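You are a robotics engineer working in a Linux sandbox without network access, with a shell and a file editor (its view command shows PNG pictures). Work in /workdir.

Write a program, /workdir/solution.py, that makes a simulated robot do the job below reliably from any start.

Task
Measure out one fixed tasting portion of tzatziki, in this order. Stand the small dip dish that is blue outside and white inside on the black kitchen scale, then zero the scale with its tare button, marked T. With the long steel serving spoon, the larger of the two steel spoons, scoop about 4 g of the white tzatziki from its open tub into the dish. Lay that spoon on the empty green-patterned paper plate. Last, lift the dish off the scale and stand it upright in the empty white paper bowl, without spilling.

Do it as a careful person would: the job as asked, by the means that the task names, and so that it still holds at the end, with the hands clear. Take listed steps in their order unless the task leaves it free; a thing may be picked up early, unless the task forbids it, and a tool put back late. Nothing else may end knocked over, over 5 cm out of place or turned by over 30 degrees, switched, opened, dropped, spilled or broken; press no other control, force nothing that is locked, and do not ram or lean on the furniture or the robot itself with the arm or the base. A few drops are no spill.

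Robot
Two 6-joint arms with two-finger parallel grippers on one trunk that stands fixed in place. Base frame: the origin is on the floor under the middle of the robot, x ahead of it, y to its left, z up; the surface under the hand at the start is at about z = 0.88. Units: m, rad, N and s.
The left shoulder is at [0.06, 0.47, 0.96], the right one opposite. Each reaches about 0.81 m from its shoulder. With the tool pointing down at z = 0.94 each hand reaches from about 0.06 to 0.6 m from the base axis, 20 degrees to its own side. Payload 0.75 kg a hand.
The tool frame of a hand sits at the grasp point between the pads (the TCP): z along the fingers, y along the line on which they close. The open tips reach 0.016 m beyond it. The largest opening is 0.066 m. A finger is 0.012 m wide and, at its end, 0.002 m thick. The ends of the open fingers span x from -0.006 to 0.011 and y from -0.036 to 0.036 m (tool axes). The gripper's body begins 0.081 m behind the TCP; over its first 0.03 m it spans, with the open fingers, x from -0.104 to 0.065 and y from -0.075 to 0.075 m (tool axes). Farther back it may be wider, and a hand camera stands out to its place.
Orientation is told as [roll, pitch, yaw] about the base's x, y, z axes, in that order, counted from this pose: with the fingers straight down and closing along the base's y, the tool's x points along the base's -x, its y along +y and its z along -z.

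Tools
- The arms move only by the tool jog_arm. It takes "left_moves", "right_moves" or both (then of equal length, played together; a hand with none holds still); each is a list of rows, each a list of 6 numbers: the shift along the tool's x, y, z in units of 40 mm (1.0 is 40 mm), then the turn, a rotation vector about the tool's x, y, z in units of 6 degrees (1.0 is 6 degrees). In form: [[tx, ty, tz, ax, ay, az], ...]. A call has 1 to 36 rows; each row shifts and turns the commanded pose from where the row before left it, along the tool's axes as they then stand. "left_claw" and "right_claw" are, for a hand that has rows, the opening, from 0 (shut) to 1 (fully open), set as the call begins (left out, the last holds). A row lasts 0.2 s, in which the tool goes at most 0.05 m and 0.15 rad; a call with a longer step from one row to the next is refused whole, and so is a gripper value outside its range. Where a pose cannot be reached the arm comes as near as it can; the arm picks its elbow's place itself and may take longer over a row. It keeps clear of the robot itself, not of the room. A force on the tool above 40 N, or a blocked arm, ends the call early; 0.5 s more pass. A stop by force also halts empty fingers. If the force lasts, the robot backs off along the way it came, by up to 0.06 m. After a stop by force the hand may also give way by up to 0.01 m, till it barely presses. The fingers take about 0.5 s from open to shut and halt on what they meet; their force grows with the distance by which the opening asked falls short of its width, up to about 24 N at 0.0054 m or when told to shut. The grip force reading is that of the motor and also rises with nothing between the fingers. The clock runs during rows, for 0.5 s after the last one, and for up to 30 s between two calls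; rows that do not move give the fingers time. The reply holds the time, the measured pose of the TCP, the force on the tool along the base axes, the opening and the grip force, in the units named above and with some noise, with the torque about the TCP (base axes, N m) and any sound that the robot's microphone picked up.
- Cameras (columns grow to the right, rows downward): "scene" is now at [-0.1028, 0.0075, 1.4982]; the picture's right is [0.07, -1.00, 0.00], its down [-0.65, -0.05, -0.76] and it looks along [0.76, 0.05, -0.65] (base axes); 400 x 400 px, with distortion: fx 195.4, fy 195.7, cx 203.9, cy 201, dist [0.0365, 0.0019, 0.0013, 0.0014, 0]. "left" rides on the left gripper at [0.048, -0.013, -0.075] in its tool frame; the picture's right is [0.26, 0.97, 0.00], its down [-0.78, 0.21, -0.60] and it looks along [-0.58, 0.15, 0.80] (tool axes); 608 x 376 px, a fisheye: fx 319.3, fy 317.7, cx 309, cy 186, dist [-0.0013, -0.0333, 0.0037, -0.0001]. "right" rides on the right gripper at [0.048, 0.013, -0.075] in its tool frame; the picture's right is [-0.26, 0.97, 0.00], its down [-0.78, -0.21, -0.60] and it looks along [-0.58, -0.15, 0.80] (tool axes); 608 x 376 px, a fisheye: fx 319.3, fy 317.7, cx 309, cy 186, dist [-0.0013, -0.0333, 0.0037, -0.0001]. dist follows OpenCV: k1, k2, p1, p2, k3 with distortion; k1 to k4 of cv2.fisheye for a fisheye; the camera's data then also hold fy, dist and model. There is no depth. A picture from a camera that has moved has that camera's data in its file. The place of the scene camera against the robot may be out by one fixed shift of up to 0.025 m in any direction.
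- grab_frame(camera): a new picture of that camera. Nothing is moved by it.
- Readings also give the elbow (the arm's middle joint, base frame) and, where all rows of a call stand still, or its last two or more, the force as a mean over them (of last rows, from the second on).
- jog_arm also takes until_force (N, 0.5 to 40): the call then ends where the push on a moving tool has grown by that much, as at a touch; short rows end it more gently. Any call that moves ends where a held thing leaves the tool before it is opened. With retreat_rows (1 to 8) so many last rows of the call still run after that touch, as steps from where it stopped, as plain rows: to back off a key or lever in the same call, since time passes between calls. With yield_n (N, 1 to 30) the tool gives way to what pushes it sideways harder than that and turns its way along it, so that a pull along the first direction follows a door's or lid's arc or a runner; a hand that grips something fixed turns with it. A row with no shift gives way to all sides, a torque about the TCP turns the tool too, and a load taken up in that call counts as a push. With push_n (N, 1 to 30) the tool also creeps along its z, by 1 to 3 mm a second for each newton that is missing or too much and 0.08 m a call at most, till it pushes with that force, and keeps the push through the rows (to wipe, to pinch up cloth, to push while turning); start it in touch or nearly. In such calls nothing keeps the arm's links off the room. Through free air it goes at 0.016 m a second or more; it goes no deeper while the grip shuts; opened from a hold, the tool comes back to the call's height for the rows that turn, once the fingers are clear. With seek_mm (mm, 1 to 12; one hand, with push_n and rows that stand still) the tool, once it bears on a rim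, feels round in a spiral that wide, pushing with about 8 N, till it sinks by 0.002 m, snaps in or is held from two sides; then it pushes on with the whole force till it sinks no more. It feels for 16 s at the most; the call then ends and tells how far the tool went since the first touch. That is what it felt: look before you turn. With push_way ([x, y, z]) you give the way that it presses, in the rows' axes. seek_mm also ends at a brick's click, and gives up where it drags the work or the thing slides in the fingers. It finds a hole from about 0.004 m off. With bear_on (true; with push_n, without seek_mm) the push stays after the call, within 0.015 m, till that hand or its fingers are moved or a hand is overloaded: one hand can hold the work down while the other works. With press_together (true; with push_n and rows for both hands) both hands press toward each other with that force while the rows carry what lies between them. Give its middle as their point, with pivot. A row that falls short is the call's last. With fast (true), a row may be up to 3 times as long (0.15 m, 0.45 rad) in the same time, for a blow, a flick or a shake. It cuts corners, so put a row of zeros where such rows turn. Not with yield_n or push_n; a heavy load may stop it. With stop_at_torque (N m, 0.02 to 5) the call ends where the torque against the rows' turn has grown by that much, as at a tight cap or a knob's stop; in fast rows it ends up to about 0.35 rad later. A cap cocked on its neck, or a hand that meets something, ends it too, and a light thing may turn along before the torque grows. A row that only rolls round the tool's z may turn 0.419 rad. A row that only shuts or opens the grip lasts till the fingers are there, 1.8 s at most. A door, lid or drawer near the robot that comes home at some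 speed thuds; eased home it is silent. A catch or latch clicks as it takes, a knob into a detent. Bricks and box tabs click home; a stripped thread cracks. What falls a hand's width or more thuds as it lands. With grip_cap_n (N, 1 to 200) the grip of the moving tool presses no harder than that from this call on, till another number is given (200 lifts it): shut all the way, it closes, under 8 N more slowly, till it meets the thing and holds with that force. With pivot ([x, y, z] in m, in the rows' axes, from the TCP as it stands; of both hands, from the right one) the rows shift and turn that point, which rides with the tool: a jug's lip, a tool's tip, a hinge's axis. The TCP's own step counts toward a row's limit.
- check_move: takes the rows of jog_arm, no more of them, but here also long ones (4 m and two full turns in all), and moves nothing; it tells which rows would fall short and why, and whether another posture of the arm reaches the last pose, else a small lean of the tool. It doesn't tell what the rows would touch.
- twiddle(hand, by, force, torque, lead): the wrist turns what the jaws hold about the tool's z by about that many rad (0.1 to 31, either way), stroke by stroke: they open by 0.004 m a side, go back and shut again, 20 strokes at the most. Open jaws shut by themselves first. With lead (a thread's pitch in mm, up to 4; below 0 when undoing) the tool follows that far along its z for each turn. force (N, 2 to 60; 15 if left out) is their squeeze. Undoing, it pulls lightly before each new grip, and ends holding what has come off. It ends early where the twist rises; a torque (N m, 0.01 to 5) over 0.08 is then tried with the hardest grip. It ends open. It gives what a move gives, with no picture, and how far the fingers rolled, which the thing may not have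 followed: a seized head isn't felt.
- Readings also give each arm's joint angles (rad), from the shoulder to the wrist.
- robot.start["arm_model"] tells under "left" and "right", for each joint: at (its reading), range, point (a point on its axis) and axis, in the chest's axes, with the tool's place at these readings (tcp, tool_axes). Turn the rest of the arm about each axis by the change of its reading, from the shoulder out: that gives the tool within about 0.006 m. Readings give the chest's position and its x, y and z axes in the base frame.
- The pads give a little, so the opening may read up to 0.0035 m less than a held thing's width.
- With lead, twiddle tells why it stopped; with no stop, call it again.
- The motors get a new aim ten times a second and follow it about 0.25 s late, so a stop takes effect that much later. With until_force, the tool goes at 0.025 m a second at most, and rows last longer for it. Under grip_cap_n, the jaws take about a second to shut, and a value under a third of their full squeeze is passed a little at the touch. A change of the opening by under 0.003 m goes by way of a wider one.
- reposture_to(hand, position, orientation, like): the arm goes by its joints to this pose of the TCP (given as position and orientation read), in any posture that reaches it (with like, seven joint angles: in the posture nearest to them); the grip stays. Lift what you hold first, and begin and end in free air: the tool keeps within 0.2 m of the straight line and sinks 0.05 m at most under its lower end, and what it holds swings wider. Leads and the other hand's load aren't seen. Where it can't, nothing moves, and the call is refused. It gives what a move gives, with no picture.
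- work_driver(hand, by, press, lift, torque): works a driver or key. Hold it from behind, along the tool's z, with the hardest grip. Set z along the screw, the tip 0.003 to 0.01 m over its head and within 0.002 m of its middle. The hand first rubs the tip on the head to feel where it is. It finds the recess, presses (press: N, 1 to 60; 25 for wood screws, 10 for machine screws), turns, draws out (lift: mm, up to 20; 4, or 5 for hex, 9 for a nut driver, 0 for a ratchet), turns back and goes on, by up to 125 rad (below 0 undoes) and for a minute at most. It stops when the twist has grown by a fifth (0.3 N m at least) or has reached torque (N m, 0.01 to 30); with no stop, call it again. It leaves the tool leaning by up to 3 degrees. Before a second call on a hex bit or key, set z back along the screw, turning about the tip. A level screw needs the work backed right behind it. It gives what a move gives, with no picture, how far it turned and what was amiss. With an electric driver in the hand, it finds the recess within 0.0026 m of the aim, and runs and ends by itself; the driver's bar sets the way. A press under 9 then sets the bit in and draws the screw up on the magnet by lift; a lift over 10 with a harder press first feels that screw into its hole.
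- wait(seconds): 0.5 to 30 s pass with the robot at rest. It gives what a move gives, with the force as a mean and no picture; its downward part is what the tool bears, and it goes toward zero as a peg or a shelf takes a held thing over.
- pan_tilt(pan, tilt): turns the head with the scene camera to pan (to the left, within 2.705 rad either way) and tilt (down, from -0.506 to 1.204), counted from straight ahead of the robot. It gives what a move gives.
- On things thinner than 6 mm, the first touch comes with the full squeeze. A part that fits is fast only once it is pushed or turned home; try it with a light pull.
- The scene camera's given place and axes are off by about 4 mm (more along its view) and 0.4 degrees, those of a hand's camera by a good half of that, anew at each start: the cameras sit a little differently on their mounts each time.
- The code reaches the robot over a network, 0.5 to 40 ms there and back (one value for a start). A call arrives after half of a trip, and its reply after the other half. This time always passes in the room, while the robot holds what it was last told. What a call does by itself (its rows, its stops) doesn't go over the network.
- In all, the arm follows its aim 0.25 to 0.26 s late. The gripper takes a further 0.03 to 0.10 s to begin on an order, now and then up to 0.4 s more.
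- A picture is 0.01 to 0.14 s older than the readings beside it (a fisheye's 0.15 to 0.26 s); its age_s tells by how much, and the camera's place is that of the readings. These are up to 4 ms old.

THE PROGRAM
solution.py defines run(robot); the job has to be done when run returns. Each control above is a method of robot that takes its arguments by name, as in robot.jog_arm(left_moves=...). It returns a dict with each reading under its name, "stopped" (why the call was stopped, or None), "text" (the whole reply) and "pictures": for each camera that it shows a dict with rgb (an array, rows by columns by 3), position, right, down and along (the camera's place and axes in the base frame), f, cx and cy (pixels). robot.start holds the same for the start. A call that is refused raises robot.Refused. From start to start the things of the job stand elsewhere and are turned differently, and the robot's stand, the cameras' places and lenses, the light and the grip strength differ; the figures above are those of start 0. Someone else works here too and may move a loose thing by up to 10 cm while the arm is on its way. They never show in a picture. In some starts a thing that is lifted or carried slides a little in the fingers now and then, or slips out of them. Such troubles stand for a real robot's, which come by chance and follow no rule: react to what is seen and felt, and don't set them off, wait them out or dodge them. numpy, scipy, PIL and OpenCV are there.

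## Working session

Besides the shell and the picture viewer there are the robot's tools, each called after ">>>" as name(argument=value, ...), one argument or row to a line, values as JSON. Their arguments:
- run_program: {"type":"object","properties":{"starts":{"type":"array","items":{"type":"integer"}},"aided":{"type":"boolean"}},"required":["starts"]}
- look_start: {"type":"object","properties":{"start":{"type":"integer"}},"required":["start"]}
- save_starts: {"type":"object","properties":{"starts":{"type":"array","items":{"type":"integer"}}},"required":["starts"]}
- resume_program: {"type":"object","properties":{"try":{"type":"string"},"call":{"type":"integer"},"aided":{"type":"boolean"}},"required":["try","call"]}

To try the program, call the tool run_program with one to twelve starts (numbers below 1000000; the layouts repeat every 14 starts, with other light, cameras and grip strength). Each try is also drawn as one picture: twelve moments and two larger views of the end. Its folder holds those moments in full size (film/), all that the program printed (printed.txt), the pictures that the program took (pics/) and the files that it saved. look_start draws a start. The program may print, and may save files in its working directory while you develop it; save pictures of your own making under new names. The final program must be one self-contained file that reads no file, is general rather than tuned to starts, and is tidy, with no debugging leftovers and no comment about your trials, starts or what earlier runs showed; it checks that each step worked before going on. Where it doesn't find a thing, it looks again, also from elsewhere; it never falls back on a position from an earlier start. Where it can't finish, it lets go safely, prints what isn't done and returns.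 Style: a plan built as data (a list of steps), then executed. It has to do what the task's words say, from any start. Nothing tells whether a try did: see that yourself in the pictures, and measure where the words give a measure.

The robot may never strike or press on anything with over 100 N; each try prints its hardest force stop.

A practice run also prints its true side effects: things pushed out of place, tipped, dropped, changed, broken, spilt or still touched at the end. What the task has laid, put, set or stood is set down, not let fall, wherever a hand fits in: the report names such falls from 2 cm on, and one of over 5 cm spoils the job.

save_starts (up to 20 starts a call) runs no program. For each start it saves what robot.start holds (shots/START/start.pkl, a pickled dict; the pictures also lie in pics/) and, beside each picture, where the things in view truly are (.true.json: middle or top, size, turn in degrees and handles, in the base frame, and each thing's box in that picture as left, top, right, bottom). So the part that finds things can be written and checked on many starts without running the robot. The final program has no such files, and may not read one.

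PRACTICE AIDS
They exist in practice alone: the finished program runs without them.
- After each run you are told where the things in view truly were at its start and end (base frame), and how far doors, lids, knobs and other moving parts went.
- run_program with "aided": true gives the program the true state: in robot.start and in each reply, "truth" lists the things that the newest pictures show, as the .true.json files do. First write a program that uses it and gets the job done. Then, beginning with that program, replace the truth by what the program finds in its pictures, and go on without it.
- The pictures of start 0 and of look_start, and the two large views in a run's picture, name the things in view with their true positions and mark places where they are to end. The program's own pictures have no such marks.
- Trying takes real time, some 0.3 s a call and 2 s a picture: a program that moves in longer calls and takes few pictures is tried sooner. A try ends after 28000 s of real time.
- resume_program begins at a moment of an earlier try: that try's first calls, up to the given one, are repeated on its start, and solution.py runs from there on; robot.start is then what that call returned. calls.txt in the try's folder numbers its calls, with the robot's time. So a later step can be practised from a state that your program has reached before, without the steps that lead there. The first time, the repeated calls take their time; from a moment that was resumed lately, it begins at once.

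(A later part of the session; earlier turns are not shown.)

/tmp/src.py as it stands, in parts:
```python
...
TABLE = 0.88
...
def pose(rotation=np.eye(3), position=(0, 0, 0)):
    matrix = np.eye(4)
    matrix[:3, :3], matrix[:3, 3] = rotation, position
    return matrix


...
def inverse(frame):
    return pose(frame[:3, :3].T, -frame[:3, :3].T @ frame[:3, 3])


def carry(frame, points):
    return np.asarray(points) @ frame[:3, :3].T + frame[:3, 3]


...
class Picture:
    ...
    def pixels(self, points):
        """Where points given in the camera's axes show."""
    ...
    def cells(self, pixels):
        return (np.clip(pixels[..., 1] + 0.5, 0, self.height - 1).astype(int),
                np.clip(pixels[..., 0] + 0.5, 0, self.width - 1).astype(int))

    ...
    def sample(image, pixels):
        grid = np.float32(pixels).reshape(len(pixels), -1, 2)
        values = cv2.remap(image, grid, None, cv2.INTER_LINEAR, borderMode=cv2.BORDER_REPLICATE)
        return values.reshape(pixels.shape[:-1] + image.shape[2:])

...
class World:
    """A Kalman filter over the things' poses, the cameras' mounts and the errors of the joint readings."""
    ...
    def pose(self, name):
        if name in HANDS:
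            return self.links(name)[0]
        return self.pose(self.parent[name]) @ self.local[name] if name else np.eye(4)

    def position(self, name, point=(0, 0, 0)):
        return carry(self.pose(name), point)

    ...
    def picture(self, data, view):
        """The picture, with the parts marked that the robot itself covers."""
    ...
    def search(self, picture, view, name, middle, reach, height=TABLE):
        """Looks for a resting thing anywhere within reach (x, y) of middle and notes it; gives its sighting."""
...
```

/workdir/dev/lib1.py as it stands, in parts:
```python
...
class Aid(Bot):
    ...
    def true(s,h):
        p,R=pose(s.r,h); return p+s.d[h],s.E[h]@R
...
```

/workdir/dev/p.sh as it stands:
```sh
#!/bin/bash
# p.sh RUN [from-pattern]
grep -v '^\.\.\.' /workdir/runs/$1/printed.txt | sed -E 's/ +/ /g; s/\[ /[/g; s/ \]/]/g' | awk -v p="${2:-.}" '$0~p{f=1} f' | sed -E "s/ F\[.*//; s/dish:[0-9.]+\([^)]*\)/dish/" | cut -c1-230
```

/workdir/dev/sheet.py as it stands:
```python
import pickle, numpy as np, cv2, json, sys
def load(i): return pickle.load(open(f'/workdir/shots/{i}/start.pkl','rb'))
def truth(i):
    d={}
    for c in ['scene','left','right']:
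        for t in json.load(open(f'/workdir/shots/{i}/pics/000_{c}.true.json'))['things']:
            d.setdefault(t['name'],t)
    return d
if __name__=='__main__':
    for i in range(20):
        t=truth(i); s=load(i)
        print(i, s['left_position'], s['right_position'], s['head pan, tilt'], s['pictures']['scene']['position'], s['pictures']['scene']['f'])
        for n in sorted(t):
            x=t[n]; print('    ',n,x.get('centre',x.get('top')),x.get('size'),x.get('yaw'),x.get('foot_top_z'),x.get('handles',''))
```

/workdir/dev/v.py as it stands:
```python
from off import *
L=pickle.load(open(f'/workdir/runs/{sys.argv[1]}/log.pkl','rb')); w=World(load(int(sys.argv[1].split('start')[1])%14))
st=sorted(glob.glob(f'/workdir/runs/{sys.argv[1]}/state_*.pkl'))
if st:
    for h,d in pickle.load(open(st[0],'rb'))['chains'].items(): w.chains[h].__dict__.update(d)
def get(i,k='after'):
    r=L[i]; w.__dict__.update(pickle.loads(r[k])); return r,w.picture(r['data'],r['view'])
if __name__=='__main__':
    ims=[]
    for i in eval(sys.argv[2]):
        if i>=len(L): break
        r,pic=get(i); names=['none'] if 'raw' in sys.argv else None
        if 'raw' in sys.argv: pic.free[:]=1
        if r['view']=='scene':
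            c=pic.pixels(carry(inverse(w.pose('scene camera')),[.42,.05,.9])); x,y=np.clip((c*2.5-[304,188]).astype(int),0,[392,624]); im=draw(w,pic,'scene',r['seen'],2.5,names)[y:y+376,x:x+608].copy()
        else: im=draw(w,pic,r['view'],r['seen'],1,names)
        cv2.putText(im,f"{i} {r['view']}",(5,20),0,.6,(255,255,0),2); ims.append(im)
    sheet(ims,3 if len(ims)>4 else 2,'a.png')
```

View /workdir/view/a.png

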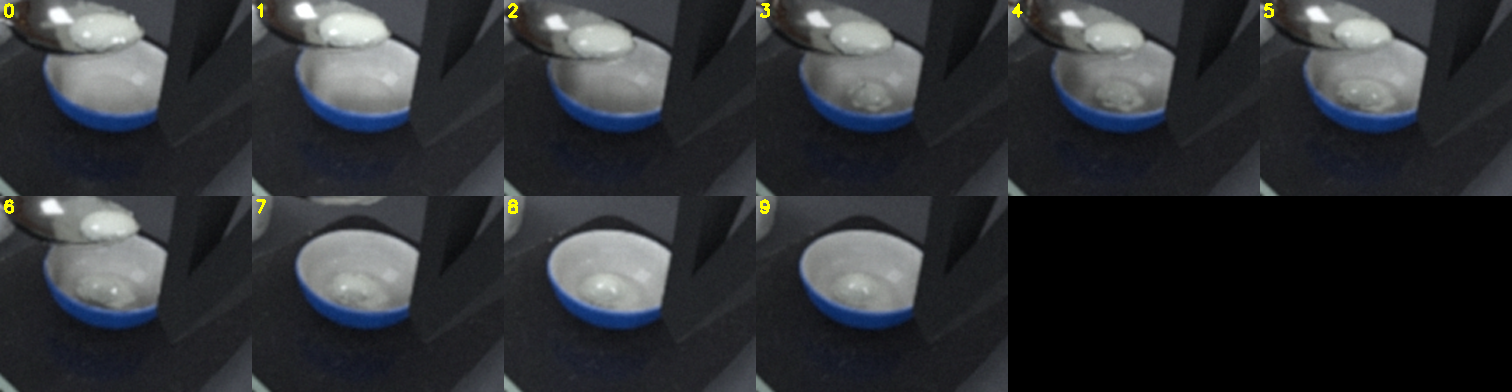

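```bash
cd /workdir/dev; python3 v.py 020_start1 "[14,15,16,13]" raw; for r in 023 024 025; do echo == $r; ./p.sh ${r}_start1 | head -3 | cut -c1-150; done;  ./p.sh 022_start1 "lay the" | cut -c1-200
```

```text
== 023
5 76.6
est tip [440.3 133.1 965.2] true (array([441.8, 133.3, 966.1]), 1.0, 14) [0.496, 0.02, 0.914] [0.4 0.3 -0.6 0.4 0. -0.3] [101.1 12.3 119.4 -77.2 91.6 
2 77.6
== 024
## checkpoint scoop call 56 t 75.1
 L0 c57 t75 scene plate:0.93 [bowl 1.0] tub:1.00 dish scale:0.90 [spoon 0.8](tip[-0.2 1.8 -5.4] yaw0.2 pitch13.2/12)
 m c58 left n1 to[443.5 132.9 995.] miss[-5.1 -1.7 -5.3][0.2 0.4 -0.2] w1.5
== 025
P 22 21.8 120.4 [0, 0, 0, 0, 0, 0, 0]
P 24 24.2 131.8 [0, 0, 0, 0, 0, 0, 0]
P 26 26.0 143.2 [0, 0, 0, 0, 0, 0, 0]
== lay the spoon on the plate
## checkpoint lay_spoon call 129 t 162.9
 L39 c130 t163 scene plate:1.00 [bowl 1.0] [tub 1.0] dish scale:0.86 spoon:0.75(tip[3.9 3.6 -0.2] yaw1.4 pitch15.0/15)
 m c131 left n1 to[452.7 490.2 930.] miss[-1.1 -1.4 -3.][0. 0.4 -0.4] w1.9
 L40 c132 t171 scene plate:0.76 [bowl 1.0] [tub 1.0] dish scale:0.88 [spoon 0.6](tip[-0.5 5.4 -2.7] yaw0.6 pitch22.3/22)
 L41 c133 t171 left plate:0.88 spoon:0.74(tip[2. 3.6 -0.4] yaw0.1 pitch22.0/22)
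 m c135 left n2 to[429.4 471. 888.] miss[-0.4 1.4 -0.6][0. 0.1 0.3] w1.9
 L42 c136 t174 scene [plate 0.6] [bowl 1.0] [tub 1.0] dish scale:0.87 spoon:0.78(tip[2.8 0.2 -1.3] yaw-0.1 pitch22.0/22)
 m c138 left n2 to[253.7 323.9 910.5] miss[-0.2 1. 0.4][0.3 -0.1 -0.] w11.0
 L43 c140 t181 scene [plate 0.6] [bowl 1.0] tub:0.85 dish scale:0.89 spoon:0.82(tip[2. -0.5 -0.7] yaw-0.3 pitch6.1/6)
 m c141 left n1 to[218.5 294.2 940.4] miss[-3.3 -1.1 -7.5][-0.8 1.1 0.5] w19.8
 m c142 left n1 to[270. 420. 1120.] miss[-1.1 -1. -1.6][-1.4 0.5 -0.9] w19.8
 L44 c143 t188 scene [plate 1.0] [bowl 1.0] tub:0.89 dish scale:0.89 spoon:0.74(tip[9.5 6. -1.6] yaw-0.2 pitch6.9/6)
== stand the dish in the bowl
## checkpoint move_dish call 143 t 188.0
 L45 c144 t188 scene [plate 1.0] [bowl 1.0] tub:0.89 dish scale:0.89 spoon:0.77(tip[8.3 5.5 -2.6] yaw-0.2 pitch7.2/6)
 m c147 right n2 to[448.4 -151.6 1035.2] miss[-0.7 2.3 -2.6][-0. 0.2 -0.] w66.1
 L46 c148 t193 right [plate 0.5] [tub 1.0] dish scale:0.85 spoon:0.76(tip[11.1 7.6 -7.7] yaw-0.2 pitch9.3/6)
 m c149 right n1 to[448. -151.3 957.2] miss[-1.3 -2.3 4.3][0.5 -0.4 0.2] w66.1
 L47 c150 t194 right [tub 1.0] dish scale:0.87
 m c152 right n1 to[449.2 -151.2 953.3] miss[-0.2 0.8 0.8][0. -0.2 -0.2] w30.0
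 m c153 right n1 to[457.4 -151.2 926.6] miss[-0.5 1.3 0.1][-0.3 0.3 -0.1] w30.0
 m c156 right n2 to[457.8 -147.2 947.9] miss[-0.2 0.5 -0.2][-0.2 0.3 0.4] w8.4
 L48 c157 t202 right dish scale:0.63
 m c158 right n1 to[497.9 -149.4 935.] miss[0.5 -1. 3.][0.2 -0.1 -0.4] w8.4
 m c160 right n2 to[309.2 -291.8 935.] miss[-2.6 0.3 -2.5][-0.2 0.4 -0.3] w8.4
 L49 c161 t208 scene [plate 1.0] [bowl 0.7] tub:0.94 [dish 0.6]([-3.6 2.2 2.] tilt0/0) scale:0.94 spoon:0.77(tip[10.7 7.4 -8.2] yaw-0.2 pitch9.3/6)
 SEARCH scene bowl None
 L50 c162 t208 right [bowl 0.3] dish
 m c163 right n1 to[307.8 -290.9 935.] miss[0.7 2. -0.5][0.3 0.2 0.6] w8.4
 m c164 right n1 to[309.3 -291.8 935.] miss[1. -1.3 1.3][-0.3 -0.5 -0.4] w8.4
 L51 c165 t211 scene [plate 1.0] [bowl 0.7] tub:0.91 [dish 0.6]([-1.9 2.6 2.8] tilt1/1) scale:0.96 spoon:0.76(tip[10.1 7.1 -8.3] yaw-0.2 pitch9.3/6)
 SEARCH scene bowl None
 L52 c166 t211 right [bowl 0.4] dish
 m c167 right n1 to[311.4 -293.1 935.] miss[-0.7 -0.4 -0.3][0.1 0.2 0.] w8.4
 m c168 right n1 to[309.3 -291.8 935.] miss[1. 0.2 0.7][0.3 -0.3 -0.1] w8.4
 L53 c169 t213 scene [plate 1.0] [bowl 0.7] tub:0.94 [dish 0.6]([-0.9 2.1 1.2] tilt0/0) scale:0.98 spoon:0.77(tip[9.8 6.9 -8.4] yaw-0.2 pitch9.3/6)
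 SEARCH scene bowl None
 L54 c170 t213 right [bowl 0.3] dish
 m c171 right n1 to[311.3 -291.4 935.] miss[-1.4 -0.1 -2.][-0.2 0.2 0.1] w8.4
 m c172 right n1 to[309.3 -291.8 935.] miss[0.5 0.1 2.3][0.2 -0.1 -0.] w8.4
 L55 c173 t215 scene [plate 1.0] [bowl 0.7] tub:0.95 [dish 0.6]([-0.5 2. 0.8] tilt0/0) scale:0.94 spoon:0.77(tip[9.4 6.7 -8.4] yaw-0.2 pitch9.3/6)
 SEARCH scene bowl None
 L56 c174 t215 right [bowl 0.4] dish
Traceback (most recent call last):
 File "solution.py", line 1234, in run
 _run(job.body.robot)
 ~~~~^^^^^^^^^^^^^^^^
 File "solution.py", line 1150, in run
 action(job, *arguments)
 ~~~~~~^^^^^^^^^^^^^^^^^
 File "solution.py", line 1220, in g
 checkpoint(job,name); return f(job,*a,**k)
 ~^^^^^^^^^^^^
 File "solution.py", line 943, in move_dish
 raise Trouble(f"the {support} isn't to be seen")
<run_path>.Trouble: the bowl isn't to be seen
```

View /workdir/view/a.png

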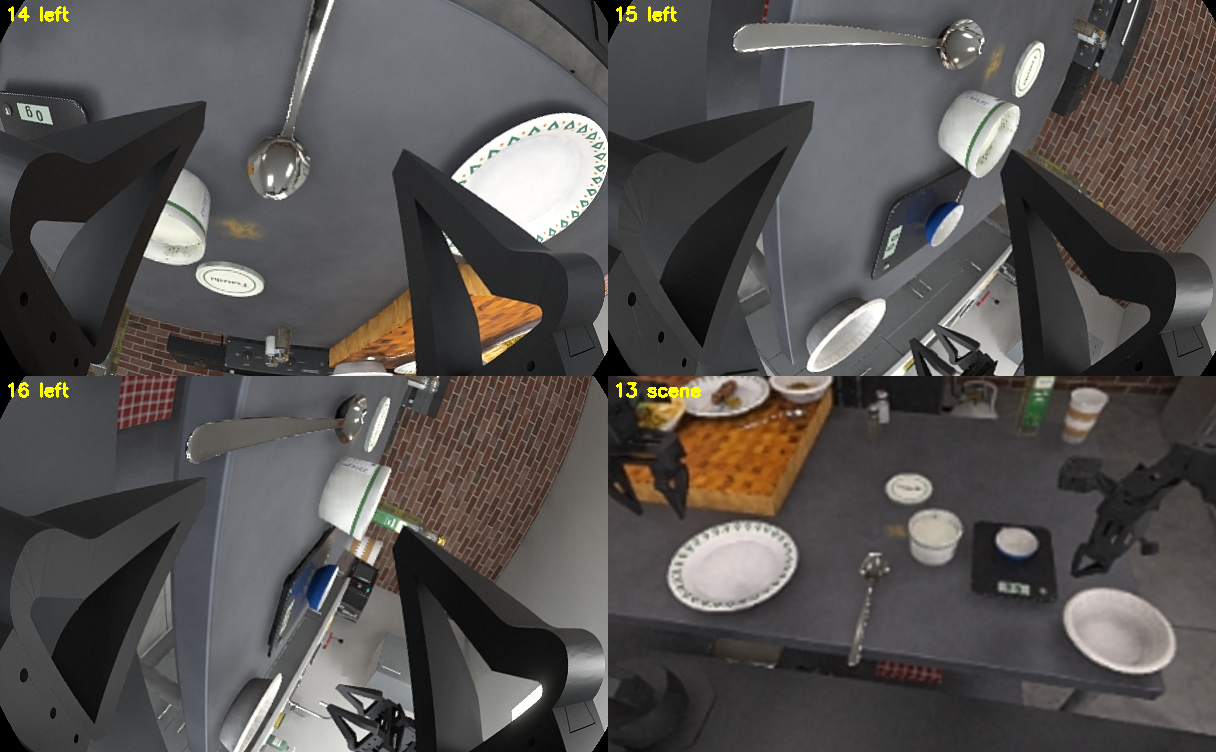

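```bash
cd /workdir/dev; cat > r2.py <<'E'
from off import *
import json
rows=[]
for s in range(20):
    st=load(s); w=World(st); pic=w.picture(st['pictures']['scene'],'scene')
    t={x['name']:x for x in json.load(open(f'/workdir/shots/{s}/pics/000_scene.true.json'))['things']}
    ok=w.search(pic,'scene','scale',(0.5,0),(0.3,0.6)) and w.search(pic,'scene','bowl',(0.5,0),(0.3,0.6))
    off=w.position('bowl')-t['paper bowl']['centre'] if ok else np.zeros(3)
    end=t['serving spoon']['centre'][0]-.134+off[0]
    xs=end+np.arange(-.06,.16,.001); ys=np.linspace(-.35,.5,300)
    X,Y=np.meshgrid(xs,ys); px=pic.pixels(carry(inverse(w.pose('scene camera')),np.dstack([X,Y,0*X+TABLE])))
    im=pic.sample(pic.rgb,px); free=pic.free[pic.cells(px)]>0
    lv=np.log(im.mean(2)+10); d=np.where(free[:,3:]&free[:,:-3],lv[:,3:]-lv[:,:-3],np.nan)
    prof=np.nanmedian(d,0); 
    pk=[(i-60+1,round(prof[i]*100,1)) for i in range(1,len(prof)-1) if abs(prof[i])>.012 and abs(prof[i])>=max(abs(prof[max(0,i-3):i+4]))]
    print(s,bool(ok),[(int(a),float(b)) for a,b in pk if a>0])
    rows.append(np.uint8(np.clip(im*1.6,0,255)).transpose(1,0,2)[::-1,::-1][50:200])
cv2.imwrite('/workdir/view/a.png',np.vstack([np.hstack(rows[i:i+5]) for i in range(0,20,5)])[...,::-1])
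E
python3 r2.py 2>&1 | grep -v Warn
```

```text
0 True [(20, 6.300000190734863), (36, 8.0), (44, -5.599999904632568)]
1 True [(16, 2.4000000953674316), (35, 10.399999618530273), (46, -1.7000000476837158)]
2 True [(19, 6.800000190734863), (36, 8.100000381469727), (47, -1.7999999523162842)]
3 True [(18, 4.800000190734863), (37, 11.699999809265137), (44, -3.5999999046325684)]
4 True [(14, 1.5), (19, -1.899999976158142), (36, 11.100000381469727)]
5 True [(19, 8.399999618530273), (36, 9.899999618530273), (43, -5.099999904632568)]
6 True [(15, 4.800000190734863), (33, 6.800000190734863)]
7 True [(19, 8.899999618530273), (37, 17.0), (43, -5.800000190734863)]
8 True [(19, 1.600000023841858), (40, 7.199999809265137), (48, -1.7999999523162842)]
9 True [(17, 6.900000095367432), (36, 7.900000095367432), (44, -4.5)]
10 False [(17, 2.0999999046325684), (39, 8.899999618530273), (50, -1.5)]
11 True [(15, 6.5), (34, 11.899999618530273), (43, -2.700000047683716)]
12 True [(20, 3.5), (37, 9.0)]
13 True [(16, 3.799999952316284), (34, 12.5), (43, -3.4000000953674316)]
14 True [(17, 7.0), (36, 9.399999618530273), (44, -4.900000095367432)]
15 True [(11, 1.2000000476837158), (19, 2.5999999046325684), (36, 9.0), (45, -2.0999999046325684)]
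16 True [(14, 1.2999999523162842), (21, 2.5), (38, 10.100000381469727), (47, -1.7000000476837158)]
17 True [(17, 5.300000190734863), (34, 9.899999618530273), (44, -3.0)]
18 True [(20, 7.199999809265137), (37, 13.100000381469727), (44, -4.300000190734863)]
19 True [(19, 4.199999809265137), (39, 13.300000190734863)]
```

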